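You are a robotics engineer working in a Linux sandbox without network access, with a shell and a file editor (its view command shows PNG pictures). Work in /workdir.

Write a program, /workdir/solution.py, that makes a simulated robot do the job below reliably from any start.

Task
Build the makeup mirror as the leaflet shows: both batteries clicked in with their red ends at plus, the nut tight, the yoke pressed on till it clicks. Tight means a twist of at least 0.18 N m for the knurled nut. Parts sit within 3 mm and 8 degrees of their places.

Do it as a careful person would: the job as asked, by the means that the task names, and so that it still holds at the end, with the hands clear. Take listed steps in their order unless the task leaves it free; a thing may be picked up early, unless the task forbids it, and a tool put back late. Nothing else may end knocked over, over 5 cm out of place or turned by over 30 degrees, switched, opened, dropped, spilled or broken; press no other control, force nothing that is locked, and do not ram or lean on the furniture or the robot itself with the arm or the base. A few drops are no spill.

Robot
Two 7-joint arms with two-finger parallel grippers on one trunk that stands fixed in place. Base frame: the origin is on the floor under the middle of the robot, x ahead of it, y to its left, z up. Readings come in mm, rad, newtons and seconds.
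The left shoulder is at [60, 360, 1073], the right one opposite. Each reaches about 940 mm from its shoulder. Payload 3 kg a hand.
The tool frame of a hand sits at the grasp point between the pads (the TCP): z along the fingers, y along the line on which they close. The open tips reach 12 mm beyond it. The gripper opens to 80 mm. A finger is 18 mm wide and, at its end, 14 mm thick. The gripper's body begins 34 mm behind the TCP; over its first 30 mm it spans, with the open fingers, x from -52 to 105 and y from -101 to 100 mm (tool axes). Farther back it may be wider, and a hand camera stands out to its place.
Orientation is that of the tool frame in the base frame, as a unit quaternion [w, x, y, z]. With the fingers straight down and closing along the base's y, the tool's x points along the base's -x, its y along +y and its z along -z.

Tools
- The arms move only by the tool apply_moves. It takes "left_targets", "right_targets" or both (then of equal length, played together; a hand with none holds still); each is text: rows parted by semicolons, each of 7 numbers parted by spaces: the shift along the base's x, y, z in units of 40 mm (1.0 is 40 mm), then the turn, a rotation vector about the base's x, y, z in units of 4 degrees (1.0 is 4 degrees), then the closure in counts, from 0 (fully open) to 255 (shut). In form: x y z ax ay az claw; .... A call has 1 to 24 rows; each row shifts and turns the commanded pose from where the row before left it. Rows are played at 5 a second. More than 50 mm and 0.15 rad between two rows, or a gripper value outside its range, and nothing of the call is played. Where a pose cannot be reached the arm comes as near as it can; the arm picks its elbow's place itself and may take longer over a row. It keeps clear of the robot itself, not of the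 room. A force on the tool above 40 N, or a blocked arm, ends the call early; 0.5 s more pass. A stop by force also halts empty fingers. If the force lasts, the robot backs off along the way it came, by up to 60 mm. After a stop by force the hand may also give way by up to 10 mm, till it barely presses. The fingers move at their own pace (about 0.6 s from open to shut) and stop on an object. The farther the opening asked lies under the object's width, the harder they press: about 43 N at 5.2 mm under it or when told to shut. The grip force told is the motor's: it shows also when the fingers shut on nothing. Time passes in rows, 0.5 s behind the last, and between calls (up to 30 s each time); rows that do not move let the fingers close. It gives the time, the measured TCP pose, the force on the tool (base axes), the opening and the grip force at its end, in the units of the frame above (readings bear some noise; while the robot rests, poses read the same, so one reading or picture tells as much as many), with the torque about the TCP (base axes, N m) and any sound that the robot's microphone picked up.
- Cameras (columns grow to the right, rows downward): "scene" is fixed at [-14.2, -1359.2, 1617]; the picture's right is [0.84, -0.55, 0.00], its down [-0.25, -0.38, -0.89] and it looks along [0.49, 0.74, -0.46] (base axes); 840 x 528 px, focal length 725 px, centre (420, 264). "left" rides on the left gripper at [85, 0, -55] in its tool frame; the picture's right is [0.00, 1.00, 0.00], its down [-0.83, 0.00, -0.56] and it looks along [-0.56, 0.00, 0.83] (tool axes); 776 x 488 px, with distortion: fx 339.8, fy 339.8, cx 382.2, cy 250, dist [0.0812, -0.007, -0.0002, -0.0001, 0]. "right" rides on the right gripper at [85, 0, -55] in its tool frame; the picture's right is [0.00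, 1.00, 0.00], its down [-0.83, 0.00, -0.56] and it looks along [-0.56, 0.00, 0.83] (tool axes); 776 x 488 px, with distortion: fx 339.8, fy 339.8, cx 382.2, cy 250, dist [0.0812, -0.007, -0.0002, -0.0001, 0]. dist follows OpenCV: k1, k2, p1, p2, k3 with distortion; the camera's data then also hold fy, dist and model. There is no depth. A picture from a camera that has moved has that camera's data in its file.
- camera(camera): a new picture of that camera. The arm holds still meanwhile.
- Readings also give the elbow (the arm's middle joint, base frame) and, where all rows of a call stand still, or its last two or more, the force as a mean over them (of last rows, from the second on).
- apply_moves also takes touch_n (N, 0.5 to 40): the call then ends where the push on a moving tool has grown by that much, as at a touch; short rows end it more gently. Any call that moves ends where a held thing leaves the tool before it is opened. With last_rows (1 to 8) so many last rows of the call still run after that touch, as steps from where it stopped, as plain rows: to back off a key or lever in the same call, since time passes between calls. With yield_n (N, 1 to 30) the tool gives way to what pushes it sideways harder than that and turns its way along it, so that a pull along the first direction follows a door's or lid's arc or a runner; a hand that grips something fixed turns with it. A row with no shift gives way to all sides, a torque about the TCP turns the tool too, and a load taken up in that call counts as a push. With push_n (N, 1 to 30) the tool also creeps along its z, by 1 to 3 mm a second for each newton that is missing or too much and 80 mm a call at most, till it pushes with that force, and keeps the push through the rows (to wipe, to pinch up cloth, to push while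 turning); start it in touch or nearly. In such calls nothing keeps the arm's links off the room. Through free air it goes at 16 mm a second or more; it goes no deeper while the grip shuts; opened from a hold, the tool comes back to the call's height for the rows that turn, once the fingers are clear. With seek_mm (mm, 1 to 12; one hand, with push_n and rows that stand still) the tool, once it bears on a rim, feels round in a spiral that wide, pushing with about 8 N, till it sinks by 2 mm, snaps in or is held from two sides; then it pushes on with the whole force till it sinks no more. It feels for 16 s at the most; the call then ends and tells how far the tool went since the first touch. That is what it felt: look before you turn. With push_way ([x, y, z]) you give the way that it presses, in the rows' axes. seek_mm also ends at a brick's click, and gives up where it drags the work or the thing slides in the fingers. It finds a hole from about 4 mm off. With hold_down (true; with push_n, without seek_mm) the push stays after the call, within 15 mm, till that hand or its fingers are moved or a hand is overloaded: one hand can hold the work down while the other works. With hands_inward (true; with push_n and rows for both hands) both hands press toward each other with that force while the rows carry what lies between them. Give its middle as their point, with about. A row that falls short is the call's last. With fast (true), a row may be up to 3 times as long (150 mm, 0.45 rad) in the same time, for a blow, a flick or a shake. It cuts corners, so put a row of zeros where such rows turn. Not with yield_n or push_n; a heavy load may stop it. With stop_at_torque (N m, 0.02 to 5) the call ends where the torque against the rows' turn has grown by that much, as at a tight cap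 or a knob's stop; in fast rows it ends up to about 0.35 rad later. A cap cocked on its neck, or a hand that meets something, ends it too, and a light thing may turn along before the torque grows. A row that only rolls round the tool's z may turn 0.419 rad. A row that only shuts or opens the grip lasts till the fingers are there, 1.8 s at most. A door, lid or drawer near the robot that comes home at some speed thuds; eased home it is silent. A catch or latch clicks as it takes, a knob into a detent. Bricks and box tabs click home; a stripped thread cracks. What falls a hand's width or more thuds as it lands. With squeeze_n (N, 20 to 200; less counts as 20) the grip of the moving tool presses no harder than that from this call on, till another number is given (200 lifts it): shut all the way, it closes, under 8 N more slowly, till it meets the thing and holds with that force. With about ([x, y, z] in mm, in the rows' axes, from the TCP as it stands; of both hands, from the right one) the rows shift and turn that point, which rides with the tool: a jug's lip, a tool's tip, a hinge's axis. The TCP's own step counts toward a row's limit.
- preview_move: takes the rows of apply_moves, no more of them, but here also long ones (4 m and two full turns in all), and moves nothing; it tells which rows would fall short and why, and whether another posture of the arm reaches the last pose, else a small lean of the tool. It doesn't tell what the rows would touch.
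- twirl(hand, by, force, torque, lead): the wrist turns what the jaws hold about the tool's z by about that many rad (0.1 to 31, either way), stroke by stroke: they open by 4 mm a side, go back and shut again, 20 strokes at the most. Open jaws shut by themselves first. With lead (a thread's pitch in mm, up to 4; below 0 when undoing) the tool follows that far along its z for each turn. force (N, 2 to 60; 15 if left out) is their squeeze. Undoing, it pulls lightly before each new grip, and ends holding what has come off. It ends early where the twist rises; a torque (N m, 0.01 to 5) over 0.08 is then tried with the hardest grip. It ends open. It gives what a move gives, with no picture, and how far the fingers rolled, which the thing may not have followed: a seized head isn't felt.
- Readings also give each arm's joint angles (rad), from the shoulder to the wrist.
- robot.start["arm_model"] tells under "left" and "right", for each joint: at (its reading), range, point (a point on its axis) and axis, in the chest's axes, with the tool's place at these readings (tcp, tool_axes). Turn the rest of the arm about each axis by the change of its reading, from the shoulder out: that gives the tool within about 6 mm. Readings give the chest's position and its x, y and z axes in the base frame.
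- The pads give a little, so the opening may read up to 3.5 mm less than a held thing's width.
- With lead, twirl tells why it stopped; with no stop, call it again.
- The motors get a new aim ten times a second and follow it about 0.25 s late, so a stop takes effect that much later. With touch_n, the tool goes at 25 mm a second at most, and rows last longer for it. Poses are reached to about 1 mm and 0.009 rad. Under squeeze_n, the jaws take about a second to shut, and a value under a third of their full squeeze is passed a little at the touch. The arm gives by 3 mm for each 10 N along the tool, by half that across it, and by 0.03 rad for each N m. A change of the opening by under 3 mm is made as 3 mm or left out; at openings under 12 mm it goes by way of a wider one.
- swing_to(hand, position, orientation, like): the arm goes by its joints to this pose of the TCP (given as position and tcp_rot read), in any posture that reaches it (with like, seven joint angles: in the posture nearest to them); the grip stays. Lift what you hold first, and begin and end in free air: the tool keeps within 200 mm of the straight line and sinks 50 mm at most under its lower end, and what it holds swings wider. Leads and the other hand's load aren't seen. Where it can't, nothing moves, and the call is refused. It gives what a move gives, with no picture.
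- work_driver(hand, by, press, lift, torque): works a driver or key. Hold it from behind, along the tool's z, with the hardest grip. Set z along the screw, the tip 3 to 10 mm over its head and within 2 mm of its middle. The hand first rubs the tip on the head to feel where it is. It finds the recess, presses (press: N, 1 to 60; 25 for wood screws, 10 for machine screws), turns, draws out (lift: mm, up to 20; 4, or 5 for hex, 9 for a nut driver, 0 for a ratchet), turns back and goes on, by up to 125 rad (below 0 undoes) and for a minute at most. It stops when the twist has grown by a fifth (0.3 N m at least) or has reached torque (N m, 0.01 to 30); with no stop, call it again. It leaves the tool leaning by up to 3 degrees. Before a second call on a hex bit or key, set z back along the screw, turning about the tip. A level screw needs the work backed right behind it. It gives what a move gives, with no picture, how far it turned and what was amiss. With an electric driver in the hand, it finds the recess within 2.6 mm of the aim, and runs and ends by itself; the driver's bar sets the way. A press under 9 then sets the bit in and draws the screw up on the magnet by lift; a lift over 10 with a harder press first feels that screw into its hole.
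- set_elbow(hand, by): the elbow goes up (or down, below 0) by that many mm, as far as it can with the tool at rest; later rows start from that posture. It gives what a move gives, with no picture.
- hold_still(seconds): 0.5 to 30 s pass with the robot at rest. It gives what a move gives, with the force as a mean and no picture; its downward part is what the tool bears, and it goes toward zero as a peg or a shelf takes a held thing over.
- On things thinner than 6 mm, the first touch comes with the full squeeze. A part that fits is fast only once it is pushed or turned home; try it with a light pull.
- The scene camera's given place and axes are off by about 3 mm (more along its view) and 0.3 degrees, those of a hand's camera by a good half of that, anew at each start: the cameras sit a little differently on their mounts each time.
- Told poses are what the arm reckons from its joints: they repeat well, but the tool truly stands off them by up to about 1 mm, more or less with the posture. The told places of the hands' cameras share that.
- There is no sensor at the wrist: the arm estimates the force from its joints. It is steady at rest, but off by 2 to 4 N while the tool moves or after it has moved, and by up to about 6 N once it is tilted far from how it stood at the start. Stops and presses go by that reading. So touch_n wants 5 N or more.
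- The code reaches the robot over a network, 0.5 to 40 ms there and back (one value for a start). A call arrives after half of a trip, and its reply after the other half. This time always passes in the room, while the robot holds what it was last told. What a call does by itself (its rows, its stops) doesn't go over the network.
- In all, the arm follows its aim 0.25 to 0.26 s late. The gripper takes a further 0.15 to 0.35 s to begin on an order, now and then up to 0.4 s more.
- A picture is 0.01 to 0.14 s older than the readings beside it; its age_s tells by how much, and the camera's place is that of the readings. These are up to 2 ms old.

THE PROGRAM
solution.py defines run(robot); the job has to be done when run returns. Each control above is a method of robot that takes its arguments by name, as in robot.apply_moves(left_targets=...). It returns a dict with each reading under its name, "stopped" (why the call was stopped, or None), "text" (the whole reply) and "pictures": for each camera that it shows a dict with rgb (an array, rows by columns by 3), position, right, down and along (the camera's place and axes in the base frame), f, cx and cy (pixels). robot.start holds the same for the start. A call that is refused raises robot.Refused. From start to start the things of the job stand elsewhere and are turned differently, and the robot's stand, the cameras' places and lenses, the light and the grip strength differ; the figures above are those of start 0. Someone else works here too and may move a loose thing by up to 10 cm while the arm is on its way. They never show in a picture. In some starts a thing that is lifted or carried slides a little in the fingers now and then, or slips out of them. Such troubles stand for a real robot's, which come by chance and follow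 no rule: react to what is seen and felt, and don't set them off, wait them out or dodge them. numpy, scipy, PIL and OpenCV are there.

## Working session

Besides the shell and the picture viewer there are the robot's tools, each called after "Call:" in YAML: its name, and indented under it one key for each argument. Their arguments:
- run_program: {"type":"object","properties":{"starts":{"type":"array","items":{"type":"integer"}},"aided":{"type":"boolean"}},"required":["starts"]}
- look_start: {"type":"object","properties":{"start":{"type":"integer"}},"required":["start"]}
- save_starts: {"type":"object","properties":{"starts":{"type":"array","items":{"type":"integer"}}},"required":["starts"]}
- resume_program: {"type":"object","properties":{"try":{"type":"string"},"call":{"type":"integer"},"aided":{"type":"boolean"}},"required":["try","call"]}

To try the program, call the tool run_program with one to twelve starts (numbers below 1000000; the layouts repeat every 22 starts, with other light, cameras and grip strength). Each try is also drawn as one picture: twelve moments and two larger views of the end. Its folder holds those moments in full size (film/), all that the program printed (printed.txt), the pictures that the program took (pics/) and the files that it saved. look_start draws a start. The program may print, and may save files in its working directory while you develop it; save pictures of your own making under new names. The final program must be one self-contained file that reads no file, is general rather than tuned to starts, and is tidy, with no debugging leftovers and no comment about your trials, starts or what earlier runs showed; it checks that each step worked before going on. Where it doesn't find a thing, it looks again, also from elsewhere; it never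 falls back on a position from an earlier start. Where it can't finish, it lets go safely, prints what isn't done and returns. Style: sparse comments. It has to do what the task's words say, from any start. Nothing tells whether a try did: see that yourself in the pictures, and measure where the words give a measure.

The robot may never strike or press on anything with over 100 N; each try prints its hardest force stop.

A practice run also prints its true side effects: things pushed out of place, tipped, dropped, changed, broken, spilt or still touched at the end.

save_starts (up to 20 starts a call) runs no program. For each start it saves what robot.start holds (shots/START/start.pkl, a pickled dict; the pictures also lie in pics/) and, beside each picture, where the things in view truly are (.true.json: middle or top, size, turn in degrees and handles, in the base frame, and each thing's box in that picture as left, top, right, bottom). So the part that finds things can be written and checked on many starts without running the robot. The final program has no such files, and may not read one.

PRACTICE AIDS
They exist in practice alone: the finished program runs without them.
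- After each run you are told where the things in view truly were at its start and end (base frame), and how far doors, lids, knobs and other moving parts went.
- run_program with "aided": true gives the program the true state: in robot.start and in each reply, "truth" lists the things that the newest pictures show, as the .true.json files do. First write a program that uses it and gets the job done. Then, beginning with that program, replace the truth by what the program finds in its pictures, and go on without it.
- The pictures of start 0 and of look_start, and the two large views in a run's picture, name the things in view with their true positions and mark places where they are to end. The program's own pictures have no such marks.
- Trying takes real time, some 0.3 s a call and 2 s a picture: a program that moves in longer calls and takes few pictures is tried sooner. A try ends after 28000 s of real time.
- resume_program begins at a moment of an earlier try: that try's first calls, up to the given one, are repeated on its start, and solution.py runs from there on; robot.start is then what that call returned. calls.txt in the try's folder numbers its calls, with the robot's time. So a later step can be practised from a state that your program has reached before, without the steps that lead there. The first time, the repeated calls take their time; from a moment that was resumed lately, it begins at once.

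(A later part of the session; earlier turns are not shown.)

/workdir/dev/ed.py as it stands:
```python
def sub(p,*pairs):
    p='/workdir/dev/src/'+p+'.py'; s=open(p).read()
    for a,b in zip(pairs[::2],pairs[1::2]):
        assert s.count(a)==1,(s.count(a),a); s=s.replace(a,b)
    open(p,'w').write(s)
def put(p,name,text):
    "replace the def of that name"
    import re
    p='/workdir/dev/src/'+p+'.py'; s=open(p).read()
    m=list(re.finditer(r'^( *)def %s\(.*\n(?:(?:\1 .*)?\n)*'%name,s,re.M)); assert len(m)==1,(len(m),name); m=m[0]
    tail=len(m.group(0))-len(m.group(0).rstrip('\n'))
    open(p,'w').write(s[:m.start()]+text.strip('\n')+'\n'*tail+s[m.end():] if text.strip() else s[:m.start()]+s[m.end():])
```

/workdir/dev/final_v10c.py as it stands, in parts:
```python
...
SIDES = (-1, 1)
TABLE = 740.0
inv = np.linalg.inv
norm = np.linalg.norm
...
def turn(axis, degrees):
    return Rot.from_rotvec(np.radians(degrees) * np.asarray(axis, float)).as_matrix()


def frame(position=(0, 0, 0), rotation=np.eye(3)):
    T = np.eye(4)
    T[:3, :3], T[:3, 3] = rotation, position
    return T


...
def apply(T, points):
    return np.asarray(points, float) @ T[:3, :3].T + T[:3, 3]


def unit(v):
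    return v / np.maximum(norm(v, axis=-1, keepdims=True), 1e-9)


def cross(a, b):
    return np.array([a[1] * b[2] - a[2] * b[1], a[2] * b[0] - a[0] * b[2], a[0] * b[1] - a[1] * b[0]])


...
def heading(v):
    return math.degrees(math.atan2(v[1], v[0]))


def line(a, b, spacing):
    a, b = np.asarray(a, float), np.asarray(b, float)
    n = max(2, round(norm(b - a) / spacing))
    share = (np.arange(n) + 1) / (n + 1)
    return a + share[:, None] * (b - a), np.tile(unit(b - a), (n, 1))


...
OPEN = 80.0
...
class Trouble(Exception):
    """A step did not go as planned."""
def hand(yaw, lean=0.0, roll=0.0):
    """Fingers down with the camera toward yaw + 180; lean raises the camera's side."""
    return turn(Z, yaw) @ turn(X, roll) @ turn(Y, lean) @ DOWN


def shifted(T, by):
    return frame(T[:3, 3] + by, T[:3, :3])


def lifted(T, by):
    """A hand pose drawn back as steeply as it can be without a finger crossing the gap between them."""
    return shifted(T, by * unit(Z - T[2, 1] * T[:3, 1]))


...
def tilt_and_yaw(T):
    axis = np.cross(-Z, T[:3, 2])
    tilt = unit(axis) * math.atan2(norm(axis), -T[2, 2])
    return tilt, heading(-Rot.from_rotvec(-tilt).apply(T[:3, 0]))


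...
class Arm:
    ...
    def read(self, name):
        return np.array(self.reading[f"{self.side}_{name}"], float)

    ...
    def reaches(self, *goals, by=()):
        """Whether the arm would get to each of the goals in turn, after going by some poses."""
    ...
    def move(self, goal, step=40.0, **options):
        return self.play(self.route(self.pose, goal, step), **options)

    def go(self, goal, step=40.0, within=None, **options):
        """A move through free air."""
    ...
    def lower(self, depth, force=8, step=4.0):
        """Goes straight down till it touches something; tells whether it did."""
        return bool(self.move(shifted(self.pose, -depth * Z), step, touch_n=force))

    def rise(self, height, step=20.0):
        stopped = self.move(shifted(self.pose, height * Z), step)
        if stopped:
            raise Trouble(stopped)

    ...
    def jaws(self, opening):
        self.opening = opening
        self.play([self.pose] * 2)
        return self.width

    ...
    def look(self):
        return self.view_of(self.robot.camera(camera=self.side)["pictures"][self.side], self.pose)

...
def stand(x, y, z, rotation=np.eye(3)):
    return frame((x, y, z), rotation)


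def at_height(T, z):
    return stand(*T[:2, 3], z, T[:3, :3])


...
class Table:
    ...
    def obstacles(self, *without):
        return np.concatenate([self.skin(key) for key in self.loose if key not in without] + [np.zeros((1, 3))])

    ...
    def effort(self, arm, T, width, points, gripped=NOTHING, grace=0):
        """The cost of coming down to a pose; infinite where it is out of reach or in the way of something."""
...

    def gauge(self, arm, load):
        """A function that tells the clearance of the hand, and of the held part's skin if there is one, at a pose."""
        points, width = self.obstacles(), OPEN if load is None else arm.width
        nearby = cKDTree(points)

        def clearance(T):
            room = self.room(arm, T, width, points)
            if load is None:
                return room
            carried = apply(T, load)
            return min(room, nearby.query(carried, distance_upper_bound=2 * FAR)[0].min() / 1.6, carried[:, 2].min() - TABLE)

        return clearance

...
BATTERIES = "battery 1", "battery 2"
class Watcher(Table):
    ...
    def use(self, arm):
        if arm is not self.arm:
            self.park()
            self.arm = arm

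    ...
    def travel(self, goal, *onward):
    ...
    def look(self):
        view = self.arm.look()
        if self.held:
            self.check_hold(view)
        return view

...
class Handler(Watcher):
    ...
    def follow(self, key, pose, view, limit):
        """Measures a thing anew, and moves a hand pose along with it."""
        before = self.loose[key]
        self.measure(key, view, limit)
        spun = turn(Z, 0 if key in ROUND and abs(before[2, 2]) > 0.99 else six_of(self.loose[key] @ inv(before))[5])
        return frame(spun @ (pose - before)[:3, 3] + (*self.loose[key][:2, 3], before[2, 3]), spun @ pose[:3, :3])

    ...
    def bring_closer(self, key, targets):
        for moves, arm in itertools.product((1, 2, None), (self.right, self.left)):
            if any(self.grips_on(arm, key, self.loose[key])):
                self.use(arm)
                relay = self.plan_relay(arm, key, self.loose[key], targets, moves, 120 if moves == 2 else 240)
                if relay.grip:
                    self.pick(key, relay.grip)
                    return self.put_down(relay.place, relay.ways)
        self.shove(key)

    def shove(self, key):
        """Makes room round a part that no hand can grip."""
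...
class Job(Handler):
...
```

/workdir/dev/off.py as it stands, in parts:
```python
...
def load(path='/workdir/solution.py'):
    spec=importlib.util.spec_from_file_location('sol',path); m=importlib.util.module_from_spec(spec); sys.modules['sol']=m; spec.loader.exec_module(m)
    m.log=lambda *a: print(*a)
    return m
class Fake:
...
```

```bash
cd /workdir; cat dev/rs dev/src/x2.py dev/src/x3.py; for s in 157 158 159 161 162 164 165 166; do echo "== $s"; grep -E "DROPPED|TROUBLE|shove |note battery|plan right battery|=====" runs/071_start$s/log.txt | cut -c1-120 | sed -n 5,16p; done
```

```text
#!/bin/bash
# rs RUN TAG FIRSTSTEP [ROOT] [DROPS] : build a resuming program; prints the call number
cd /workdir; cat > dev/src/x2.py <<EOT

def run(robot):
    robot=Counting(robot); job=resumed(robot,'$1','$2','${4:-$1}'); t=_time.time()
    steps=job.steps(); steps=steps[[s[0] for s in steps].index('$3'):]
    DROPS.update(${5:-dict()})
    try: work(job, steps)
    except Exception: log(traceback.format_exc()); print(traceback.format_exc()[-400:])
    log('real time %.0f'%(_time.time()-t)); dump()
EOT
dev/mk x2; grep "===== $2" runs/$1/log.txt

def run(robot):
    robot=Counting(robot); job=Job(robot); arm=job.right
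    def state(tag):
        v=arm.look(); b=[t for t in robot.truth if t['name']=='mirror base'][0]
        t=min([t for t in robot.truth if t['name']=='battery'],key=lambda t:norm(np.array(t['centre'])-arm.pose[:3,3]))
        print(tag,t['centre'],t['yaw'],b['centre'],b['yaw']); return v,b,t
    arm.opening=arm.width
    v,b,t=state('before')
    E=frame(t['centre'],turn(Z,b['yaw'])); v.cover.append((ROD+BLADE,frame((*b['centre'][:2],740))))
    T,s=best(fit(BATTERY,E@spin,[v],np.array([2,1,2,.1,3,1])) for spin in spins(Y,(0,-11,11)))
    arm.go(shifted(arm.pose,math.copysign(10,T[2,0])*E[:3,0]+2*Z),within=1)
    print('slope %.2f'%T[2,0],job.press_home()); arm.jaws(60); state('after')

def run(robot):
    robot.start['pictures']=robot.camera(camera='right')['pictures']; arm=Arm(robot,'right'); arm.opening=44
    def rel():
        t={t['name']:t for t in robot.camera(camera='right')['truth']}
        return '%d %d'%((t['mirror base']['yaw']-t['knurled nut']['yaw'])%360, t['mirror base']['yaw'])
    P=dict(push_n=20,push_way=[0,0,-1],hold_down=True)
    def step(d,n=0):
        arm.play([arm.pose@s for s in spins(-Z,(d/2,d))],**P)
        v=[arm.read('wrist_torque')[2]]+[robot.hold_still(seconds=0.5)['right_wrist_torque'][2] for _ in range(n)]
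        print('%.0f'%tilt_and_yaw(arm.pose)[1],rel(),' '.join('%.2f'%x for x in v),'Fz %.0f'%arm.read('ft_force')[2],arm.reading['stopped'] or '',*re.findall('^heard.*',arm.reading['text'],re.M),end=' | ')
    arm.spin(110); arm.jaws(0)
    for _ in range(3): step(12)
    print()
    for i in range(40): step(-3, 4*(i%5==4))
    arm.jaws(44); print(rel())
== 157
[13] plan right battery 1 8.9 w 49.5 yaw -0 tilt 0 yaw -11 tilt 5
[15] plan right battery 2 8.8 w 49.5 yaw 179 tilt 0 yaw -11 tilt 5
[45] DROPPED battery (678.4 -230.7 815.6) -63.90060600564086 9.984986503582158
[45] TROUBLE the first battery wedged on purpose
[61] note battery 2 (682.9 -225.5 761.7) -139.4 err (0.9 0.5 -1.3) yaw -0.4
[63] shove base (607.0 -267.8 761.3) (38.3 32.1 0.0)
[71] TROUBLE the first battery the battery could not be gripped where it was
[101] note battery 2 (697.7 -212.8 762.3) -144.7 err (-0.3 0.2 -0.7) yaw 0.3
[103] plan right battery 2 14.1 w 49.5 yaw -55 tilt 20 yaw -15 tilt 5
[135] note battery 2 (726.0 -197.0 768.6) -105.1 err (-1.0 1.0 1.6) yaw -0.1
[135] ===== the first battery
[137] plan right battery 1 10.1 w 49.5 yaw 180 tilt 0 yaw 165 tilt 5
== 158
[13] plan right battery 1 8.7 w 49.5 yaw -14 tilt 0 yaw -78 tilt 5
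[15] plan right battery 2 8.7 w 49.5 yaw -13 tilt 0 yaw 102 tilt 5
[43] DROPPED battery (756.7 -288.1 815.3) -32.612189489772646 4.019264153793057
[43] TROUBLE the first battery wedged on purpose
[59] note battery 1 (760.6 -276.0 761.5) 158.9 err (0.6 0.0 -1.5) yaw -0.1
[61] plan right battery 1 17.5 w 13.6 yaw -21 tilt 15 yaw 45 tilt 15
[63] plan right battery 1 6.3 w 49.5 yaw -45 tilt 0 yaw -77 tilt 5
[65] plan right battery 1 17.7 w 13.6 yaw -21 tilt 15 yaw -0 tilt 15
[67] plan right battery 1 7.4 w 49.5 yaw -90 tilt 0 yaw -77 tilt 5
[69] plan right battery 1 17.5 w 13.6 yaw -21 tilt 15 yaw 45 tilt 15
[71] plan right battery 1 7.0 w 49.5 yaw 135 tilt 0 yaw 103 tilt 5
[73] plan right battery 1 19.3 w 13.6 yaw -21 tilt 15 yaw 135 tilt 15
== 159
[13] plan right battery 1 8.8 w 49.5 yaw 4 tilt 0 yaw -87 tilt 5
[15] plan right battery 2 8.9 w 49.5 yaw 1 tilt 0 yaw 93 tilt 5
[43] DROPPED battery (645.3 -241.7 818.1) -55.1073313234883 4.148038363062677
[43] TROUBLE the first battery wedged on purpose
[59] note battery 1 (654.3 -237.2 760.8) 135.6 err (0.3 -0.2 -2.2) yaw 0.6
[61] shove base (599.1 -171.2 757.0) (38.3 -32.1 0.0)
[69] TROUBLE the first battery the battery could not be gripped where it was
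[99] note battery 1 (673.7 -254.1 761.0) 131.2 err (0.7 -0.1 -2.0) yaw 0.2
[101] plan right battery 1 18.4 w 49.5 yaw -139 tilt 20 yaw -89 tilt 10
[134] note battery 1 (693.1 -275.1 767.9) 178.7 err (1.1 1.9 0.9) yaw -1.3
[134] ===== the first battery
[136] plan right battery 2 9.2 w 49.5 yaw 1 tilt 0 yaw 89 tilt 5
== 161
[13] plan right battery 1 8.8 w 49.5 yaw 37 tilt 0 yaw 140 tilt 5
[15] plan right battery 2 8.9 w 49.5 yaw 37 tilt 0 yaw -40 tilt 5
[43] DROPPED battery (756.9 -198.7 818.1) 56.82214552510753 4.958323738224161
[43] TROUBLE the first battery wedged on purpose
[60] note battery 1 (769.4 -195.4 759.9) -88.9 err (-1.6 -0.4 -3.1) yaw 0.1
[62] TROUBLE the first battery the battery could not be gripped where it was
[78] note battery 1 (769.6 -194.7 758.7) -88.6 err (-1.4 0.3 -4.3) yaw 0.4
[80] shove base (766.6 -106.5 760.2) (8.7 -49.2 0.0)
[89] TROUBLE the first battery the battery could not be gripped where it was
[119] note battery 1 (772.6 -219.3 759.9) -91.6 err (-1.4 -0.3 -3.1) yaw -0.6
[121] TROUBLE the first battery the battery could not be gripped where it was
[139] note battery 1 (773.4 -218.6 757.7) -91.3 err (-0.6 0.4 -5.3) yaw -0.3
== 162
[13] plan right battery 1 9.3 w 49.5 yaw 164 tilt 0 yaw 83 tilt 5
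[15] plan right battery 2 8.9 w 49.5 yaw -16 tilt 0 yaw 83 tilt 5
[43] DROPPED battery (686.0 -178.0 815.2) 20.18699525521116 8.908837020461924
[43] TROUBLE the first battery wedged on purpose
[60] note battery 2 (685.4 -180.9 761.6) -125.1 err (0.4 0.1 -1.4) yaw -0.1
[62] TROUBLE the first battery the battery could not be gripped where it was
[78] note battery 2 (685.1 -180.6 761.5) -124.7 err (0.1 0.4 -1.5) yaw 0.3
[80] TROUBLE the first battery the battery could not be gripped where it was
[96] note battery 2 (685.2 -180.7 761.9) -125.0 err (0.2 0.3 -1.1) yaw 0.0
[98] TROUBLE the first battery the battery could not be gripped where it was
[116] note battery 2 (685.1 -180.9 761.6) -125.0 err (0.1 0.1 -1.4) yaw -0.0
[118] TROUBLE the first battery the battery could not be gripped where it was
== 164
[16] plan right battery 1 8.7 w 49.5 yaw -5 tilt 0 yaw 92 tilt 5
[18] plan right battery 2 8.6 w 49.5 yaw 175 tilt 0 yaw 92 tilt 5
[46] DROPPED battery (750.5 -188.0 817.4) -32.90357520382611 5.099855042593612
[46] TROUBLE the first battery wedged on purpose
[62] note battery 2 (745.6 -193.3 761.6) -43.3 err (-0.4 0.7 -1.4) yaw -0.3
[64] shove base (803.3 -264.8 757.0) (-38.3 32.1 0.0)
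[72] TROUBLE the first battery the battery could not be gripped where it was
[102] note battery 2 (726.4 -173.8 761.6) -49.5 err (0.4 0.2 -1.4) yaw -0.5
[104] TROUBLE the first battery the battery could not be gripped where it was
[120] note battery 2 (726.6 -173.7 760.9) -49.7 err (0.6 0.3 -2.1) yaw -0.7
[122] TROUBLE the first battery the battery could not be gripped where it was
[140] note battery 2 (726.6 -173.2 761.6) -48.9 err (0.6 0.8 -1.4) yaw 0.1
== 165
[13] plan right battery 1 8.8 w 49.5 yaw 164 tilt 0 yaw -57 tilt 5
[15] plan right battery 2 8.6 w 49.5 yaw -16 tilt 0 yaw -57 tilt 5
[43] DROPPED battery (688.0 -235.1 817.1) -40.16441658328128 9.292346563262665
[43] TROUBLE the first battery wedged on purpose
[59] note battery 2 (688.3 -231.1 762.3) 171.3 err (0.3 -0.1 -0.7) yaw 0.3
[61] shove base (603.9 -215.1 757.0) (50.0 0.0 0.0)
[69] TROUBLE the first battery the battery could not be gripped where it was
[99] note battery 2 (696.6 -230.7 761.6) 171.1 err (-0.4 -0.7 -1.4) yaw 0.1
[101] TROUBLE the first battery the battery could not be gripped where it was
[117] note battery 2 (696.9 -230.8 761.3) 170.6 err (-0.1 -0.8 -1.7) yaw -0.4
[119] TROUBLE the first battery the battery could not be gripped where it was
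[137] note battery 2 (697.0 -230.8 761.6) 170.8 err (0.0 -0.8 -1.4) yaw -0.2
== 166
[13] plan right battery 1 8.8 w 49.5 yaw 151 tilt 0 yaw 93 tilt 5
[15] plan right battery 2 8.7 w 49.5 yaw -29 tilt 0 yaw 93 tilt 5
[43] DROPPED battery (712.8 -177.2 816.3) -52.397645960392666 9.294926123304146
[43] TROUBLE the first battery wedged on purpose
[59] note battery 2 (707.9 -182.3 762.5) 125.6 err (0.9 -1.3 -0.5) yaw -1.4
[61] plan right battery 2 17.7 w 13.6 yaw -54 tilt 13 yaw -90 tilt 15
[63] plan right battery 2 5.4 w 49.5 yaw -0 tilt 0 yaw 93 tilt 5
[65] plan right battery 2 20.7 w 13.6 yaw -54 tilt 13 yaw -45 tilt 15
[67] plan right battery 2 10.8 w 49.5 yaw 45 tilt 10 yaw 93 tilt 5
[69] plan right battery 2 19.1 w 13.6 yaw -54 tilt 13 yaw 90 tilt 15
[71] plan right battery 2 5.7 w 49.5 yaw -0 tilt 0 yaw -87 tilt 5
[73] plan right battery 2 17.0 w 13.6 yaw -54 tilt 13 yaw 135 tilt 15
```

```bash
cd /workdir; cat > /tmp/e.py <<'E'
exec(open('/workdir/dev/ed.py').read())
sub('c_plan','''    def gauge(self, arm, load):''','''    def plan_drag(self, arm, key):
        """(hand pose, shift) for drawing a battery lengthwise from between the holders, with the shut fingers on its top."""
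        T, points, options = self.loose[key], self.obstacles(key), []
        nearby, off = cKDTree(points), (T - self.base)[:3, 3] * (1, 1, 0)
        if norm(off) > 44 or T[2, 3] < TABLE + 15:
            return None
        T = at_height(T, max(T[2, 3], TABLE + 24))
        for way in (side * unit(T[:3, 0] * (1, 1, 0)) for side in SIDES):
            shift = (math.sqrt(50 ** 2 - norm(np.cross(off, way)) ** 2) - off @ way) * way
            gaps = nearby.query(line(T[:3, 3] + 24 * way, T[:3, 3] + 24 * way + shift, 2)[0] + Z)[0]
            for along, yaw, lean in itertools.product((-12, 0, 12), range(0, 360, 45), (0, 22, 45)):
                pose = frame(apply(T, (along, 0, 7)), hand(heading(way) + yaw, lean)) @ stand(9 * bool(lean), 0, -12)
                cost = norm(shift) / 5 + 5 * max(0, 8 - gaps.min()) + abs(along) / 6 + 5 * bool(yaw % 180)
                for k in np.linspace(0, 1, 5):
                    cost += cost < math.inf and self.effort(arm, shifted(pose, k * shift), 0, points) / 2
                options.append((cost, pose, shift))
        log('drags', [(round(min(o[0], 999)), f1(o[2][:2]), round(tilt_and_yaw(o[1])[1] - heading(o[2])) % 360) for o in sorted(options, key=first)[:4]])  #D
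        return next(((pose, shift) for cost, pose, shift in sorted(options, key=first)[:8]
                     if cost < math.inf and arm.reaches(pose, shifted(pose, shift))), None)

    def gauge(self, arm, load):''')
sub('d_job','''        self.shove(key)

''','''        if key in BATTERIES:
            self.drag(key)
        self.shove(key)

    def drag(self, key):
        """Draws a battery that lies on the base out to the rim, if it can."""
        self.use(self.right)
        arm, plan = self.right, self.plan_drag(self.right, key)
        if plan:
            pose, shift = plan
            self.aim, arm.opening = pose, OPEN
            self.travel(lifted(pose, 70), pose)
            pose = self.follow(key, pose, arm.look(), 15)
            self.lost.add(key)
            arm.jaws(0)
            arm.go(lifted(pose, 12), step=20, within=1, touch_n=10)
            arm.lower(18, 6, 2)
            arm.move(shifted(arm.pose, shift), 3, push_n=8, push_way=[0, 0, -1])
            arm.rise(60, 10)
            arm.jaws(OPEN); arm.look()  #D
            raise Trouble("the battery had to be drawn out from between the holders")

''')
E
python3 /tmp/e.py; dev/mk x1
cat > /tmp/t9.py <<'E'
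import sys; sys.path.insert(0,'/workdir/dev')
import off, numpy as np, time, collections
m=off.load(); globals().update({k:v for k,v in m.__dict__.items() if not k.startswith('__')})
W=np.load('/workdir/dev/wedges.npy')
j=Job(off.Fake(0)); j.wall=520; j.right.reaches=lambda *a,**k:True
rng=np.random.default_rng(0)
for x,y,a in W:
    B=stand(rng.uniform(700,790),rng.uniform(-260,-100),740,turn(Z,rng.uniform(0,360)))
    j.loose={'base':B,'battery 1':B@stand(x,y,21.5,turn(Z,a))}; j.fitted=[]
    t=time.time(); print(np.round([x,y,a]),end=' '); p=j.plan_drag(j.right,'battery 1')
    if p: print('   ',(inv(B)@p[0])[:3,3].round(),(B[:3,:3].T@p[1]).round(),'lean %.0f'%np.degrees(norm(tilt_and_yaw(p[0])[0])),'%.1f s'%(time.time()-t))
E
OMP_NUM_THREADS=1 timeout 550 python3 /tmp/t9.py | cut -c1-150
```

```text
2179 lines
[ 12.  11. -38.] drags [(57, '(-46.5 20.0)', 315), (999, '(-46.5 20.0)', 0), (999, '(-46.5 20.0)', 0), (999, '(-46.5 20.0)', 0)]
    [ 3. 20. 46.] [-40.  31.   0.] lean 45 0.1 s
[ 22.   4. -40.] drags [(16, '(10.5 -31.1)', 0), (18, '(10.5 -31.1)', 0), (20, '(10.5 -31.1)', 315), (21, '(10.5 -31.1)', 45)]
    [33. -5. 46.] [ 25. -21.   0.] lean 45 0.2 s
[ 9. -9. 48.] drags [(58, '(21.0 42.5)', 45), (999, '(21.0 42.5)', 0), (999, '(21.0 42.5)', 0), (999, '(21.0 42.5)', 0)]
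    [  1. -20.  46.] [-32. -35.   0.] lean 45 0.1 s
[  5. -20.  47.] drags [(39, '(-24.1 -26.7)', 45), (39, '(-24.1 -26.7)', 45), (40, '(-24.1 -26.7)', 0), (41, '(-24.1 -26.7)', 45)]
    [ -3. -30.  46.] [-25. -26.   0.] lean 45 0.2 s
[  9.   8. -34.] drags [(24, '(-30.1 -34.3)', 45), (999, '(34.0 38.7)', 0), (999, '(34.0 38.7)', 0), (999, '(34.0 38.7)', 0)]
    [21.  2. 46.] [ 38. -26.   0.] lean 45 0.1 s
[ -9. -13. -33.] drags [(64, '(-45.5 14.8)', 315), (999, '(44.5 -14.5)', 0), (999, '(44.5 -14.5)', 0), (999, '(44.5 -14.5)', 0)]
    [  1. -22.  46.] [ 40. -26.   0.] lean 45 0.1 s
[-13.  -6. -35.] drags [(21, '(-37.8 17.5)', 0), (24, '(-37.8 17.5)', 315), (999, '(-37.8 17.5)', 0), (999, '(-37.8 17.5)', 0)]
    [-24.   2.  46.] [-34.  24.   0.] lean 45 0.1 s
[ 13.   9. -48.] drags [(999, '(48.7 4.3)', 0), (999, '(48.7 4.3)', 0), (999, '(48.7 4.3)', 0), (999, '(48.7 4.3)', 45)]
[ 19.   4. -49.] drags [(31, '(24.2 -28.8)', 315), (999, '(-36.3 43.3)', 0), (999, '(-36.3 43.3)', 0), (999, '(-36.3 43.3)', 0)]
    [27. -7. 46.] [ 25. -28.   0.] lean 45 0.1 s
[ 13. -11.  41.] drags [(24, '(4.0 -44.0)', 315), (55, '(-4.5 49.8)', 45), (999, '(-4.5 49.8)', 0), (999, '(-4.5 49.8)', 0)]
    [24. -3. 46.] [33. 29.  0.] lean 45 0.1 s
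[20. -1. 44.] drags [(21, '(-1.6 34.0)', 0), (23, '(-1.6 34.0)', 45), (999, '(2.8 -61.7)', 0), (999, '(2.8 -61.7)', 0)]
    [26.  5. 45.] [24. 24.  0.] lean 22 0.1 s
[11. -7. 41.] drags [(33, '(-39.7 20.5)', 315), (999, '(46.5 -24.0)', 0), (999, '(46.5 -24.0)', 0), (999, '(46.5 -24.0)', 0)]
    [22.  1. 46.] [34. 29.  0.] lean 45 0.1 s
[  6. -14.  42.] drags [(999, '(-41.0 -13.5)', 0), (999, '(-41.0 -13.5)', 0), (999, '(-41.0 -13.5)', 0), (999, '(-41.0 -13.5)', 45)]
[  9. -16.  62.] drags [(36, '(37.6 -1.4)', 90), (999, '(37.6 -1.4)', 0), (999, '(37.6 -1.4)', 0), (999, '(37.6 -1.4)', 0)]
    [ -0. -25.  45.] [-18. -33.   0.] lean 22 0.1 s
[  9.  15. -45.] drags [(47, '(4.5 -42.6)', 0), (48, '(4.5 -42.6)', 315), (57, '(4.5 -42.6)', 315), (999, '(4.5 -42.6)', 0)]
    [-1. 25. 46.] [-30.  30.   0.] lean 45 0.2 s
[ 15.   8. -46.] drags [(29, '(-42.8 1.2)', 45), (999, '(51.9 -1.5)', 0), (999, '(51.9 -1.5)', 0), (999, '(51.9 -1.5)', 0)]
    [25. -1. 46.] [ 30. -31.   0.] lean 45 0.1 s
[ 12.  13. -42.] drags [(23, '(-22.3 -40.9)', 45), (999, '(22.6 41.4)', 0), (999, '(22.6 41.4)', 0), (999, '(22.6 41.4)', 0)]
    [23.  5. 46.] [ 35. -31.   0.] lean 45 0.1 s
[ -9.  -9. -56.] drags [(32, '(38.2 -26.7)', 315), (999, '(-41.1 28.7)', 0), (999, '(-41.1 28.7)', 0), (999, '(-41.1 28.7)', 0)]
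    [ -3. -21.  46.] [ 26. -39.   0.] lean 45 0.1 s
[-4. 15. 53.] drags [(41, '(-32.2 -22.6)', 45), (43, '(-32.2 -22.6)', 90), (45, '(-32.2 -22.6)', 45), (999, '(47.1 33.1)', 0)]
    [ 3. 26. 46.] [24. 31.  0.] lean 45 0.1 s
[-6. 16. 43.] drags [(53, '(19.4 36.2)', 45), (55, '(19.4 36.2)', 90), (56, '(19.4 36.2)', 45), (999, '(-25.4 -47.3)', 0)]
    [ 3. 26. 46.] [30. 28.  0.] lean 45 0.1 s
[-5. 12. 42.] drags [(999, '(-13.9 -50.7)', 0), (999, '(-13.9 -50.7)', 0), (999, '(-13.9 -50.7)', 0), (999, '(-13.9 -50.7)', 45)]
[-5. 15. 59.] drags [(21, '(19.6 -32.7)', 315), (21, '(19.6 -32.7)', 0), (999, '(-30.3 50.5)', 0), (999, '(-30.3 50.5)', 0)]
    [ 3. 26. 46.] [20. 33.  0.] lean 45 0.1 s
[ 3. 38. 53.] drags [(9, '(-13.0 -1.0)', 90), (11, '(-13.0 -1.0)', 90), (11, '(-13.0 -1.0)', 315), (13, '(-13.0 -1.0)', 90)]
    [ 2. 40. 46.] [ 8. 10.  0.] lean 45 0.3 s
[ 4. 43. 52.] drags [(8, '(7.3 3.5)', 90), (10, '(7.3 3.5)', 0), (10, '(7.3 3.5)', 90), (10, '(7.3 3.5)', 90)]
    [ 2. 44. 46.] [5. 6. 0.] lean 45 0.4 s
```

```bash
cd /workdir; cat > /tmp/e.py <<'E'
exec(open('/workdir/dev/ed.py').read())
sub('c_plan','itertools.product((-12, 0, 12), range(0, 360, 45), (0, 22, 45)):\n                pose = frame(apply','itertools.product((-19, -10, 0, 10, 19), range(0, 360, 15), (0, 20, 35, 50)):\n                pose = frame(apply')
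sub('x1','STEPS=4','STEPS=3')
E
python3 /tmp/e.py; dev/mk x1; OMP_NUM_THREADS=1 timeout 550 python3 /tmp/t9.py | grep -v "^\[" | cut -c1-150
```

```text
2179 lines
    [27. -5. 46.] [ 35. -27.   0.] lean 50 0.9 s
    [32. -5. 46.] [ 25. -21.   0.] lean 50 1.3 s
    [ -2. -26.  46.] [-32. -35.   0.] lean 50 0.9 s
    [ -2. -30.  46.] [-25. -26.   0.] lean 50 1.1 s
    [28. -4. 46.] [ 38. -26.   0.] lean 50 0.9 s
    [-25.   1.  46.] [-39.  26.   0.] lean 50 1.0 s
    [-31.   7.  46.] [-34.  24.   0.] lean 50 1.1 s
    [28. -3. 46.] [ 31. -34.   0.] lean 50 1.1 s
    [ 30. -14.  46.] [ 25. -28.   0.] lean 50 0.9 s
    [30.  4. 46.] [33. 29.  0.] lean 50 1.2 s
    [31.  9. 45.] [24. 24.  0.] lean 20 1.2 s
    [25.  6. 46.] [34. 29.  0.] lean 35 0.9 s
    [ -6. -29.  46.] [-32. -29.   0.] lean 50 1.1 s
    [  8. -26.  46.] [-18. -33.   0.] lean 50 1.0 s
    [25.  2. 46.] [ 36. -36.   0.] lean 50 1.2 s
    [31. -4. 46.] [ 30. -31.   0.] lean 50 1.1 s
    [29.  1. 46.] [ 35. -31.   0.] lean 50 1.1 s
    [  1. -28.  46.] [ 26. -39.   0.] lean 50 1.0 s
    [ 1. 26. 46.] [24. 31.  0.] lean 50 1.1 s
    [ 0. 26. 46.] [30. 28.  0.] lean 50 1.1 s
    [-23.  -1.  46.] [-39. -35.   0.] lean 50 1.0 s
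    [ 2. 28. 45.] [20. 33.  0.] lean 20 1.1 s
    [ 0. 40. 46.] [ 8. 10.  0.] lean 50 2.6 s
    [ 1. 44. 46.] [5. 6. 0.] lean 50 2.5 s
```

Call:
run_program:
  starts: [161,162,164,165]
  aided: true

```text
start 161: the program ran to its end; ended at 363 s after 253 calls; force stops 0; side effects: none; picture: runs/073_start161/film.png
truly, at the start (base frame, mm): mirror base middle [783.0, -191.0, 794.0], turned -130.0 degrees; battery cover middle [680.0, 264.0, 759.0], turned 67.0 degrees; column middle [785.0, 50.0, 752.0], turned 140.0 degrees; mirror head middle [837.0, -406.0, 813.0], turned -68.0 degrees; battery middle [663.0, 19.0, 755.0], turned -53.0 degrees; battery middle [698.0, 45.0, 755.0], turned 127.0 degrees; knurled nut middle [548.0, 128.0, 746.0], turned 151.0 degrees; yoke middle [582.0, -273.0, 797.0], turned -78.0 degrees; yoke rest middle [582.0, -273.0, 752.0], turned -78.0 degrees; battery rest middle [680.0, 32.0, 746.0], turned -53.0 degrees
truly, at the end (base frame, mm): mirror base middle [768.0, -176.0, 794.0], turned -122.0 degrees; battery cover middle [680.0, 264.0, 759.0], turned 67.0 degrees; column middle [785.0, 50.0, 752.0], turned 140.0 degrees; mirror head middle [837.0, -406.0, 813.0], turned -68.0 degrees; battery middle [663.0, 19.0, 755.0], turned -53.0 degrees; battery middle [791.0, -191.0, 767.0], turned -123.0 degrees; knurled nut middle [548.0, 128.0, 746.0], turned 151.0 degrees; yoke middle [582.0, -273.0, 797.0], turned -78.0 degrees; yoke rest middle [582.0, -273.0, 752.0], turned -78.0 degrees
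the first battery: wedged on purpose
the first battery: stopped in row 6 (right hand): the force on the tool changed by as much as was asked
the first battery: the battery had to be drawn out from between the holders
the first battery: stopped in row 3 (right hand): the force on the tool changed by as much as was asked
the first battery: the base is not where it was
the first battery: the battery had to be drawn out from between the holders
the first battery: the battery had to be drawn out from between the holders
The mirror is built.

start 162: the program ran to its end; ended at 205 s after 162 calls; force stops 0; side effects: none; picture: runs/073_start162/film.png
truly, at the start (base frame, mm): mirror base middle [692.0, -198.0, 794.0], turned 173.0 degrees; battery cover middle [755.0, 148.0, 759.0], turned 139.0 degrees; column middle [738.0, -12.0, 752.0], turned -43.0 degrees; mirror head middle [838.0, -478.0, 813.0], turned -123.0 degrees; battery middle [527.0, 0.0, 755.0], turned -106.0 degrees; battery middle [570.0, -12.0, 755.0], turned 74.0 degrees; knurled nut middle [677.0, 328.0, 746.0], turned 160.0 degrees; yoke middle [633.0, -388.0, 797.0], turned -59.0 degrees; yoke rest middle [633.0, -388.0, 752.0], turned -59.0 degrees; battery rest middle [548.0, -6.0, 746.0], turned -106.0 degrees
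truly, at the end (base frame, mm): mirror base middle [692.0, -198.0, 794.0], turned 173.0 degrees; battery cover middle [755.0, 148.0, 759.0], turned 139.0 degrees; column middle [738.0, -12.0, 752.0], turned -43.0 degrees; mirror head middle [838.0, -478.0, 813.0], turned -123.0 degrees; battery middle [527.0, 0.0, 755.0], turned -106.0 degrees; battery middle [695.0, -171.0, 767.0], turned 174.0 degrees; knurled nut middle [677.0, 328.0, 746.0], turned 160.0 degrees; yoke middle [633.0, -388.0, 797.0], turned -59.0 degrees; yoke rest middle [633.0, -388.0, 752.0], turned -59.0 degrees
the first battery: wedged on purpose
the first battery: the battery had to be drawn out from between the holders
The mirror is built.

start 164: the program ran to its end; ended at 389 s after 286 calls; force stops 0; side effects: none; picture: runs/073_start164/film.png
truly, at the start (base frame, mm): mirror base middle [738.0, -209.0, 794.0], turned 2.0 degrees; battery cover middle [781.0, 86.0, 759.0], turned 95.0 degrees; column middle [643.0, -235.0, 752.0], turned 101.0 degrees; mirror head middle [847.0, -400.0, 813.0], turned -98.0 degrees; battery middle [571.0, 15.0, 755.0], turned -94.0 degrees; battery middle [615.0, 12.0, 755.0], turned 86.0 degrees; knurled nut middle [667.0, 197.0, 746.0], turned 63.0 degrees; yoke middle [610.0, -363.0, 797.0], turned -118.0 degrees; yoke rest middle [610.0, -363.0, 752.0], turned -118.0 degrees; battery rest middle [593.0, 14.0, 746.0], turned -94.0 degrees; mirror rest middle [847.0, -400.0, 779.0], turned -98.0 degrees
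truly, at the end (base frame, mm): mirror base middle [720.0, -201.0, 794.0], turned 7.0 degrees; battery cover middle [781.0, 86.0, 759.0], turned 95.0 degrees; column middle [643.0, -235.0, 752.0], turned 101.0 degrees; mirror head middle [847.0, -400.0, 813.0], turned -98.0 degrees; battery middle [571.0, 15.0, 755.0], turned -94.0 degrees; battery middle [718.0, -165.0, 775.0], turned 5.0 degrees; knurled nut middle [667.0, 197.0, 746.0], turned 63.0 degrees; yoke middle [610.0, -363.0, 797.0], turned -118.0 degrees; yoke rest middle [610.0, -363.0, 752.0], turned -118.0 degrees
the first battery: wedged on purpose
the first battery: the battery had to be drawn out from between the holders
the first battery: the base is not where it was
the first battery: the battery had to be drawn out from between the holders
the first battery: the base is not where it was
the first battery: the battery had to be drawn out from between the holders
the first battery: the base is not where it was
the first battery: stopped in row 3 (right hand): the force on the tool changed by as much as was asked
the first battery: the battery had to be drawn out from between the holders
the first battery: stopped in row 4 (right hand): the held thing left the tool
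Not done: the first battery

start 165: the program ran to its end; ended at 317 s after 244 calls; force stops 0; side effects: none; picture: runs/073_start165/film.png
truly, at the start (base frame, mm): mirror base middle [691.0, -214.0, 794.0], turned -147.0 degrees; battery cover middle [500.0, -159.0, 759.0], turned 17.0 degrees; column middle [675.0, 206.0, 752.0], turned 72.0 degrees; mirror head middle [704.0, -482.0, 813.0], turned -88.0 degrees; battery middle [586.0, 112.0, 755.0], turned -106.0 degrees; battery middle [629.0, 101.0, 755.0], turned 74.0 degrees; knurled nut middle [576.0, 224.0, 746.0], turned -29.0 degrees; yoke middle [542.0, -436.0, 797.0], turned -104.0 degrees; yoke rest middle [542.0, -436.0, 752.0], turned -104.0 degrees; mirror rest middle [704.0, -482.0, 779.0], turned -88.0 degrees; battery rest middle [607.0, 106.0, 746.0], turned -106.0 degrees
truly, at the end (base frame, mm): mirror base middle [635.0, -226.0, 794.0], turned -146.0 degrees; battery cover middle [500.0, -159.0, 759.0], turned 17.0 degrees; column middle [675.0, 206.0, 752.0], turned 72.0 degrees; mirror head middle [704.0, -482.0, 813.0], turned -88.0 degrees; battery middle [650.0, -248.0, 767.0], turned -146.0 degrees; battery middle [629.0, 101.0, 755.0], turned 74.0 degrees; knurled nut middle [576.0, 224.0, 746.0], turned -29.0 degrees; yoke middle [542.0, -436.0, 797.0], turned -104.0 degrees; yoke rest middle [542.0, -436.0, 752.0], turned -104.0 degrees; mirror rest middle [704.0, -482.0, 779.0], turned -88.0 degrees
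the first battery: the base is not where it was
the first battery: wedged on purpose
the first battery: stopped in row 2 (right hand): the force on the tool changed by as much as was asked
the first battery: the base is not where it was
the first battery: the battery is not where it was
the first battery: the battery had to be drawn out from between the holders
The mirror is built.
```

```bash
cd /workdir; for s in 161 162 164 165; do echo "== $s"; python3 - <<E
import re
L=open('runs/073_start$s/log.txt').read().splitlines()
for i,l in enumerate(L):
    if ' drags ' in l:
        print(l[:100])
        for k in L[i+1:i+40]:
            if ' look ' in k: print('   ',k[:7],'|'.join(x for x in k[k.index('look')+7:].split('|') if x.startswith(('base','battery'))))
            elif 'push_n' in k or 'touch_n=6' in k or 'TROUBLE' in k or 'measure' in k: print('   ',re.sub(r"\['stopped.*",'STOP',k)[:130])
            if 'TROUBLE' in k: break
E
done
```

```text
== 161
[85] drags [(29, '(-48.0 1.3)', 315), (29, '(-48.0 1.3)', 300), (30, '(-48.0 1.3)', 285), (30, '(-48
    [91] lo base (783 -191 794) y-130 t0|battery (784 -175 763) y179 t11
    [91] measure 0.79 battery 1 (784.5 -176.8 760.7) 177.7 err (0.5 -1.8 -2.3) yaw -1.3
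    [94]   mv r t137 11 (763.9 -172.9 783.8) y133 e (1.3 0.2 3.9) 0.2 F (2.0 -2.1 -0.1) Tz -0.03 w0.0 touch_n=6 STOP
    [95]   mv r t141 18 (716.3 -170.4 769.9) y133 e (0.4 1.2 -13.9) 0.5 F (3.8 -1.2 7.4) Tz 0.13 w0.0 push_n=8 push_way=[0, 0, -1] 
    [98] lo base (783 -191 794) y-130 t0|battery (781 -175 763) y-167 t43
    [98] TROUBLE the first battery the battery had to be drawn out from between the holders
[114] drags [(65, '(-48.2 -11.0)', 45), (66, '(-48.2 -11.0)', 285), (66, '(-48.2 -11.0)', 315), (66,
    [121] l base (783 -191 794) y-130 t0|battery (781 -175 763) y-167 t43
    [121] measure 0.77 battery 1 (781.2 -174.0 760.0) -167.0 err (0.2 1.0 -3.0) yaw -0.0
    [123] TROUBLE the first battery stopped in row 3 (right hand): the force on the tool changed by as much as was asked; the commande
[158] drags [(25, '(46.2 17.2)', 105), (58, '(-42.4 -15.8)', 270), (59, '(-42.4 -15.8)', 255), (59, 
    [164] l base (765 -177 794) y-122 t0|battery (755 -163 763) y-160 t79
    [164] measure 0.70 battery 1 (755.7 -164.1 761.1) -158.8 err (0.7 -1.1 -1.9) yaw 1.2
    [167]   mv r t238 11 (772.1 -155.0 783.8) y126 e (0.9 0.1 4.7) 0.1 F (0.7 -0.3 1.2) Tz -0.14 w0.0 touch_n=6 STOP
    [168]   mv r t242 19 (818.2 -136.8 769.5) y126 e (-0.1 1.0 -14.3) 0.3 F (0.5 -2.3 7.5) Tz 0.05 w0.0 push_n=8 push_way=[0, 0, -1] 
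    [171] l base (765 -177 794) y-122 t0|battery (765 -160 763) y-140 t169
    [171] TROUBLE the first battery the battery had to be drawn out from between the holders
[187] drags [(21, '(27.5 23.4)', 105), (21, '(27.5 23.4)', 90), (21, '(27.5 23.4)', 105), (21, '(27.
    [193] l base (765 -177 794) y-122 t0|battery (765 -160 763) y-140 t169
    [193] measure 0.66 battery 1 (764.8 -160.9 759.7) -139.2 err (-0.2 -0.9 -3.3) yaw 0.8
    [196]   mv r t284 11 (775.8 -146.9 784.0) y146 e (-0.5 -0.2 5.0) 0.0 F (1.6 -2.6 0.4) Tz 0.11 w0.0 touch_n=6 STOP
    [197]   mv r t287 15 (804.2 -123.4 769.8) y146 e (0.9 0.1 -14.2) 0.3 F (0.6 -2.3 7.8) Tz 0.18 w0.0 push_n=8 push_way=[0, 0, -1] 
    [200] l base (766 -176 794) y-121 t0|battery (788 -155 763) y-164 t162
    [200] TROUBLE the first battery the battery had to be drawn out from between the holders
== 162
[60] drags [(14, '(21.3 29.0)', 0), (17, '(21.3 29.0)', 75), (17, '(21.3 29.0)', 60), (17, '(21.3 29
    [66] lo base (692 -198 794) y173 t0|battery (686 -180 763) y-126 t24
    [66] measure 0.75 battery 2 (685.7 -180.4 761.7) -126.1 err (-0.3 -0.4 -1.3) yaw -0.1
    [69]   mv r t106 11 (694.5 -168.5 784.7) y54 e (-0.4 -0.6 5.0) 0.0 F (1.0 0.8 1.3) Tz -0.08 w0.0 touch_n=6 STOP
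    [70]   mv r t110 15 (715.7 -139.2 783.9) y54 e (-0.1 0.3 -0.8) 0.2 F (-0.1 1.7 6.1) Tz -0.08 w0.0 push_n=8 push_way=[0, 0, -1] 
    [73] lo base (692 -198 794) y173 t0|battery (703 -151 763) y-132 t11
    [73] TROUBLE the first battery the battery had to be drawn out from between the holders
== 164
[62] drags [(52, '(-35.2 30.6)', 0), (53, '(-35.2 30.6)', 0), (54, '(-35.2 30.6)', 315), (54, '(-35.
    [68] lo base (738 -209 794) y2 t0|battery (748 -197 763) y-41 t76
    [68] measure 0.86 battery 2 (747.7 -197.5 762.6) -40.3 err (-0.3 -0.5 -0.4) yaw 0.7
    [71]   mv r t108 11 (731.6 -183.0 784.6) y139 e (0.8 0.3 4.2) 0.0 F (-0.9 -0.7 0.3) Tz 0.00 w0.0 touch_n=6 STOP
    [72]   mv r t112 18 (700.1 -156.0 779.9) y140 e (3.7 -3.6 -4.7) 0.7 F (11.5 -2.8 9.2) Tz -0.20 w0.0 push_n=8 push_way=[0, 0, -1] 
    [75] lo base (719 -191 794) y10 t0|battery (728 -179 763) y-34 t78
    [75] TROUBLE the first battery the battery had to be drawn out from between the holders
[109] drags [(31, '(39.1 -26.7)', 330), (52, '(-39.6 27.1)', 315), (53, '(-39.6 27.1)', 315), (54, '
    [115] l base (719 -191 794) y10 t0|battery (728 -179 763) y-34 t78
    [115] measure 0.74 battery 2 (727.5 -178.1 762.7) -33.8 err (-0.5 0.9 -0.3) yaw 0.2
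    [118]   mv r t170 11 (743.6 -188.1 785.2) y-64 e (0.2 0.2 4.5) 0.0 F (-0.5 -0.5 1.1) Tz -0.06 w0.0 touch_n=6 STOP
    [119]   mv r t175 18 (778.9 -211.4 779.2) y-64 e (-3.8 3.4 -6.0) 0.5 F (-11.0 5.7 9.3) Tz -0.17 w0.0 push_n=8 push_way=[0, 0, -1] 
    [122] l base (743 -206 794) y7 t0|battery (750 -191 763) y-34 t79
    [122] TROUBLE the first battery the battery had to be drawn out from between the holders
[160] drags [(51, '(-37.1 24.1)', 315), (52, '(-37.1 24.1)', 0), (52, '(-37.1 24.1)', 315), (52, '(-
    [166] l base (743 -206 794) y7 t0|battery (750 -191 763) y-34 t79
    [166] measure 0.81 battery 2 (750.0 -192.4 762.2) -33.9 err (-0.0 -1.4 -0.8) yaw 0.1
    [169]   mv r t238 11 (734.4 -178.1 784.4) y101 e (0.9 0.8 4.1) 0.0 F (-0.1 0.7 -1.0) Tz -0.17 w0.0 touch_n=6 STOP
    [170]   mv r t242 17 (700.7 -157.7 780.4) y101 e (3.4 -3.7 -4.0) 0.6 F (8.9 -4.9 7.3) Tz -0.06 w0.0 push_n=8 push_way=[0, 0, -1] 
    [173] l base (717 -191 794) y13 t0|battery (726 -178 763) y-27 t82
    [173] TROUBLE the first battery the battery had to be drawn out from between the holders
[208] drags [(28, '(41.0 -21.6)', 0), (29, '(41.0 -21.6)', 300), (31, '(41.0 -21.6)', 315), (32, '(4
    [214] l base (717 -191 794) y13 t0|battery (726 -178 763) y-27 t82
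    [214] measure 0.75 battery 2 (724.8 -177.6 762.8) -27.4 err (-1.2 0.4 -0.2) yaw -0.4
    [216] TROUBLE the first battery stopped in row 3 (right hand): the force on the tool changed by as much as was asked; the commande
[231] drags [(34, '(40.9 -26.0)', 330), (56, '(-40.3 25.6)', 0), (59, '(-40.3 25.6)', 300), (59, '(-
    [237] l base (715 -197 794) y8 t0|battery (722 -185 763) y-32 t94
    [237] measure 0.73 battery 2 (721.4 -184.4 762.6) -31.3 err (-0.6 0.6 -0.4) yaw 0.7
    [240]   mv r t330 11 (737.7 -193.5 785.1) y-62 e (0.2 0.2 5.1) 0.0 F (0.5 0.2 1.4) Tz 0.03 w0.0 touch_n=6 STOP
    [241]   mv r t334 19 (778.4 -218.3 771.2) y-61 e (-0.2 1.2 -13.9) 0.2 F (-4.2 0.3 9.6) Tz 0.03 w0.0 push_n=8 push_way=[0, 0, -1] 
    [244] l base (720 -200 794) y7 t0|battery (736 -194 763) y-27 t101
    [244] TROUBLE the first battery the battery had to be drawn out from between the holders
== 165
[84] drags [(28, '(-46.7 9.8)', 315), (29, '(-46.7 9.8)', 330), (35, '(-46.7 9.8)', 60), (40, '(-46.
    [90] lo base (653 -279 794) y-147 t0|battery (649 -295 763) y168 t34
    [90] measure 0.68 battery 2 (650.7 -295.2 761.6) 166.3 err (1.7 -0.2 -1.4) yaw -1.7
    [92] TROUBLE the first battery stopped in row 2 (right hand): the force on the tool changed by as much as was asked; the commanded
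[179] drags [(43, '(-46.0 8.9)', 90), (43, '(-46.0 8.9)', 75), (44, '(-46.0 8.9)', 300), (45, '(-46.
    [186] l base (635 -226 794) y-146 t0|battery (631 -239 763) y169 t11
    [186] measure 0.63 battery 2 (631.3 -238.5 761.5) 169.1 err (0.3 0.5 -1.5) yaw 0.1
    [189]   mv r t246 11 (613.2 -234.5 785.2) y-101 e (0.7 0.1 5.1) 0.0 F (0.0 1.2 2.3) Tz -0.01 w0.0 touch_n=6 STOP
    [190]   mv r t250 18 (566.8 -225.5 778.0) y-101 e (-0.4 0.1 -7.2) 0.1 F (0.7 -0.5 2.1) Tz 0.04 w0.0 push_n=8 push_way=[0, 0, -1] 
    [193] l base (635 -226 794) y-146 t0|battery (618 -237 763) y174 t11
    [193] TROUBLE the first battery the battery had to be drawn out from between the holders
```

```bash
cd /workdir; cat > /tmp/e.py <<'E'
exec(open('/workdir/dev/ed.py').read())
put('c_plan','plan_drag','''
    def plan_drag(self, arm, key):
        """(hand pose, shift) for drawing a battery lengthwise from between the holders, with one open finger on its top."""
        T, points, options = self.loose[key], self.obstacles(key), []
        nearby, off = cKDTree(points), (T - self.base)[:3, 3] * (1, 1, 0)
        if norm(off) > 44 or T[2, 3] < TABLE + 15:
            return None
        T = at_height(T, max(T[2, 3], TABLE + 25))
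        for way in (side * unit(T[:3, 0] * (1, 1, 0)) for side in SIDES):
            shift = (math.sqrt(50 ** 2 - norm(np.cross(off, way)) ** 2) - off @ way) * way
            lane = nearby.query(line(T[:3, 3] + 24 * way, T[:3, 3] + 24 * way + shift, 2)[0])[0].min()
            leans = [(0, lean) for lean in range(15, 51, 5)] + [(180, -lean) for lean in range(15, 31, 5)]
            for along, side, (yaw, lean) in itertools.product(range(-15, 21, 5), SIDES, leans if lane > 4 else ()):
                pose = (frame(apply(T, (along, 0, 7)), hand(heading(way) + yaw, lean))
                        @ stand(math.copysign(9, lean), side * (OPEN / 2 + 7), -12))
                cost = norm(shift) / 5 + 5 * max(0, 8 - lane) + abs(along) / 3
                for k in np.linspace(0, 1, 5):
                    cost += cost < math.inf and self.effort(arm, shifted(pose, k * shift), OPEN, points) / 2
                options.append((cost, pose, shift))
            log('lane %.1f' % lane)  #D
        log('drags', [(round(min(o[0], 999)), f1(o[2][:2]), round(tilt_and_yaw(o[1])[1] - heading(o[2])) % 360) for o in sorted(options, key=first)[:2]])  #D
        return next(((pose, shift) for cost, pose, shift in sorted(options, key=first)[:8]
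                     if cost < math.inf and arm.reaches(pose, shifted(pose, shift))), None)
''')
sub('d_job','''            self.lost.add(key)
            arm.jaws(0)
            arm.go(lifted(pose, 12), step=20, within=1, touch_n=10)''','''            self.lost.add(key)
            arm.go(lifted(pose, 12), step=20, within=1, touch_n=10)''','arm.jaws(OPEN); arm.look()  #D','arm.look()  #D')
E
python3 /tmp/e.py; dev/mk x1
cat > /tmp/t9.py <<'E'
import sys; sys.path.insert(0,'/workdir/dev')
import off, numpy as np, time, collections
m=off.load(); LOG=[]; m.log=lambda *a: LOG.append(a); globals().update({k:v for k,v in m.__dict__.items() if not k.startswith('__')})
W=np.load('/workdir/dev/wedges.npy')
j=Job(off.Fake(0)); j.wall=520; j.right.reaches=j.left.reaches=lambda *a,**k:True
rng=np.random.default_rng(0); n=0
for x,y,a in W:
    out=[]
    for k in range(6):
        B=stand(rng.uniform(700,790),rng.uniform(-260,-100),740,turn(Z,60*k+rng.uniform(0,60)))
        j.loose={'base':B,'battery 1':B@stand(x,y,21.5,turn(Z,a))}; j.fitted=[]; LOG.clear()
        p=j.plan_drag(j.right,'battery 1'); n+=bool(p)
        out.append('%d/%d'%(LOG[-1][1][0][0],np.degrees(norm(tilt_and_yaw(p[0])[0]))) if p else '-')
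    print(np.round([x,y,a]),[l[0][5:] for l in LOG[:2]],*out)
print(n,6*len(W))
E
OMP_NUM_THREADS=1 timeout 550 python3 /tmp/t9.py | cut -c1-150
```

```text
2181 lines
[ 12.  11. -38.] ['2.4', '9.4'] 22/20 17/40 16/50 15/50 14/50 14/45
[ 22.   4. -40.] ['2.4', '9.3'] 12/29 13/29 11/50 17/15 19/15 11/50
[ 9. -9. 48.] ['2.4', '2.8'] - - - - - -
[  5. -20.  47.] ['4.3', '7.5'] 25/45 22/50 35/29 22/50 26/50 35/45
[  9.   8. -34.] ['1.3', '9.4'] - 21/34 19/50 28/14 19/50 23/19
[ -9. -13. -33.] ['9.3', '1.1'] 14/50 14/50 18/34 - - 14/50
[-13.  -6. -35.] ['9.3', '1.3'] 27/14 28/15 23/15 19/25 18/45 17/50
[ 13.   9. -48.] ['4.0', '5.7'] - 37/19 31/35 31/50 30/50 29/50
[ 19.   4. -49.] ['5.7', '7.0'] 22/34 26/19 21/50 29/29 19/50 19/50
[ 13. -11.  41.] ['2.4', '9.3'] 19/29 15/50 25/15 15/50 23/19 -
[20. -1. 44.] ['2.5', '9.2'] 23/15 14/50 24/14 14/50 19/20 21/15
[11. -7. 41.] ['2.1', '6.4'] - 28/50 34/40 28/50 28/50 -
[  6. -14.  42.] ['2.2', '7.8'] 23/40 22/45 29/34 22/50 28/24 -
[  9. -16.  62.] ['9.3', '0.9'] 12/50 - 18/15 13/50 13/50 20/15
[  9.  15. -45.] ['3.0', '8.4'] - - 18/49 17/50 20/50 17/50
[ 15.   8. -46.] ['3.1', '7.3'] 29/15 26/25 19/50 28/15 19/50 21/40
[ 12.  13. -42.] ['2.5', '9.4'] - 21/25 17/45 27/19 28/20 20/29
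[ -9.  -9. -56.] ['1.2', '6.2'] - 33/15 28/50 28/50 36/15 28/50
[-4. 15. 53.] ['1.0', '4.0'] - - - - - -
[-6. 16. 43.] ['9.1', '2.2'] 18/50 22/45 - 19/50 18/50 31/29
[-5. 12. 42.] ['6.1', '2.2'] - - - - - -
[-5. 15. 59.] ['1.2', '7.9'] 18/20 15/50 22/15 15/50 - -
[ 3. 38. 53.] ['3.9', '9.3'] 7/29 11/15 14/14 6/25 6/14 -
[ 4. 43. 52.] ['2.3', '9.7'] 5/25 5/50 6/50 4/50 5/14 10/15
109 144
```

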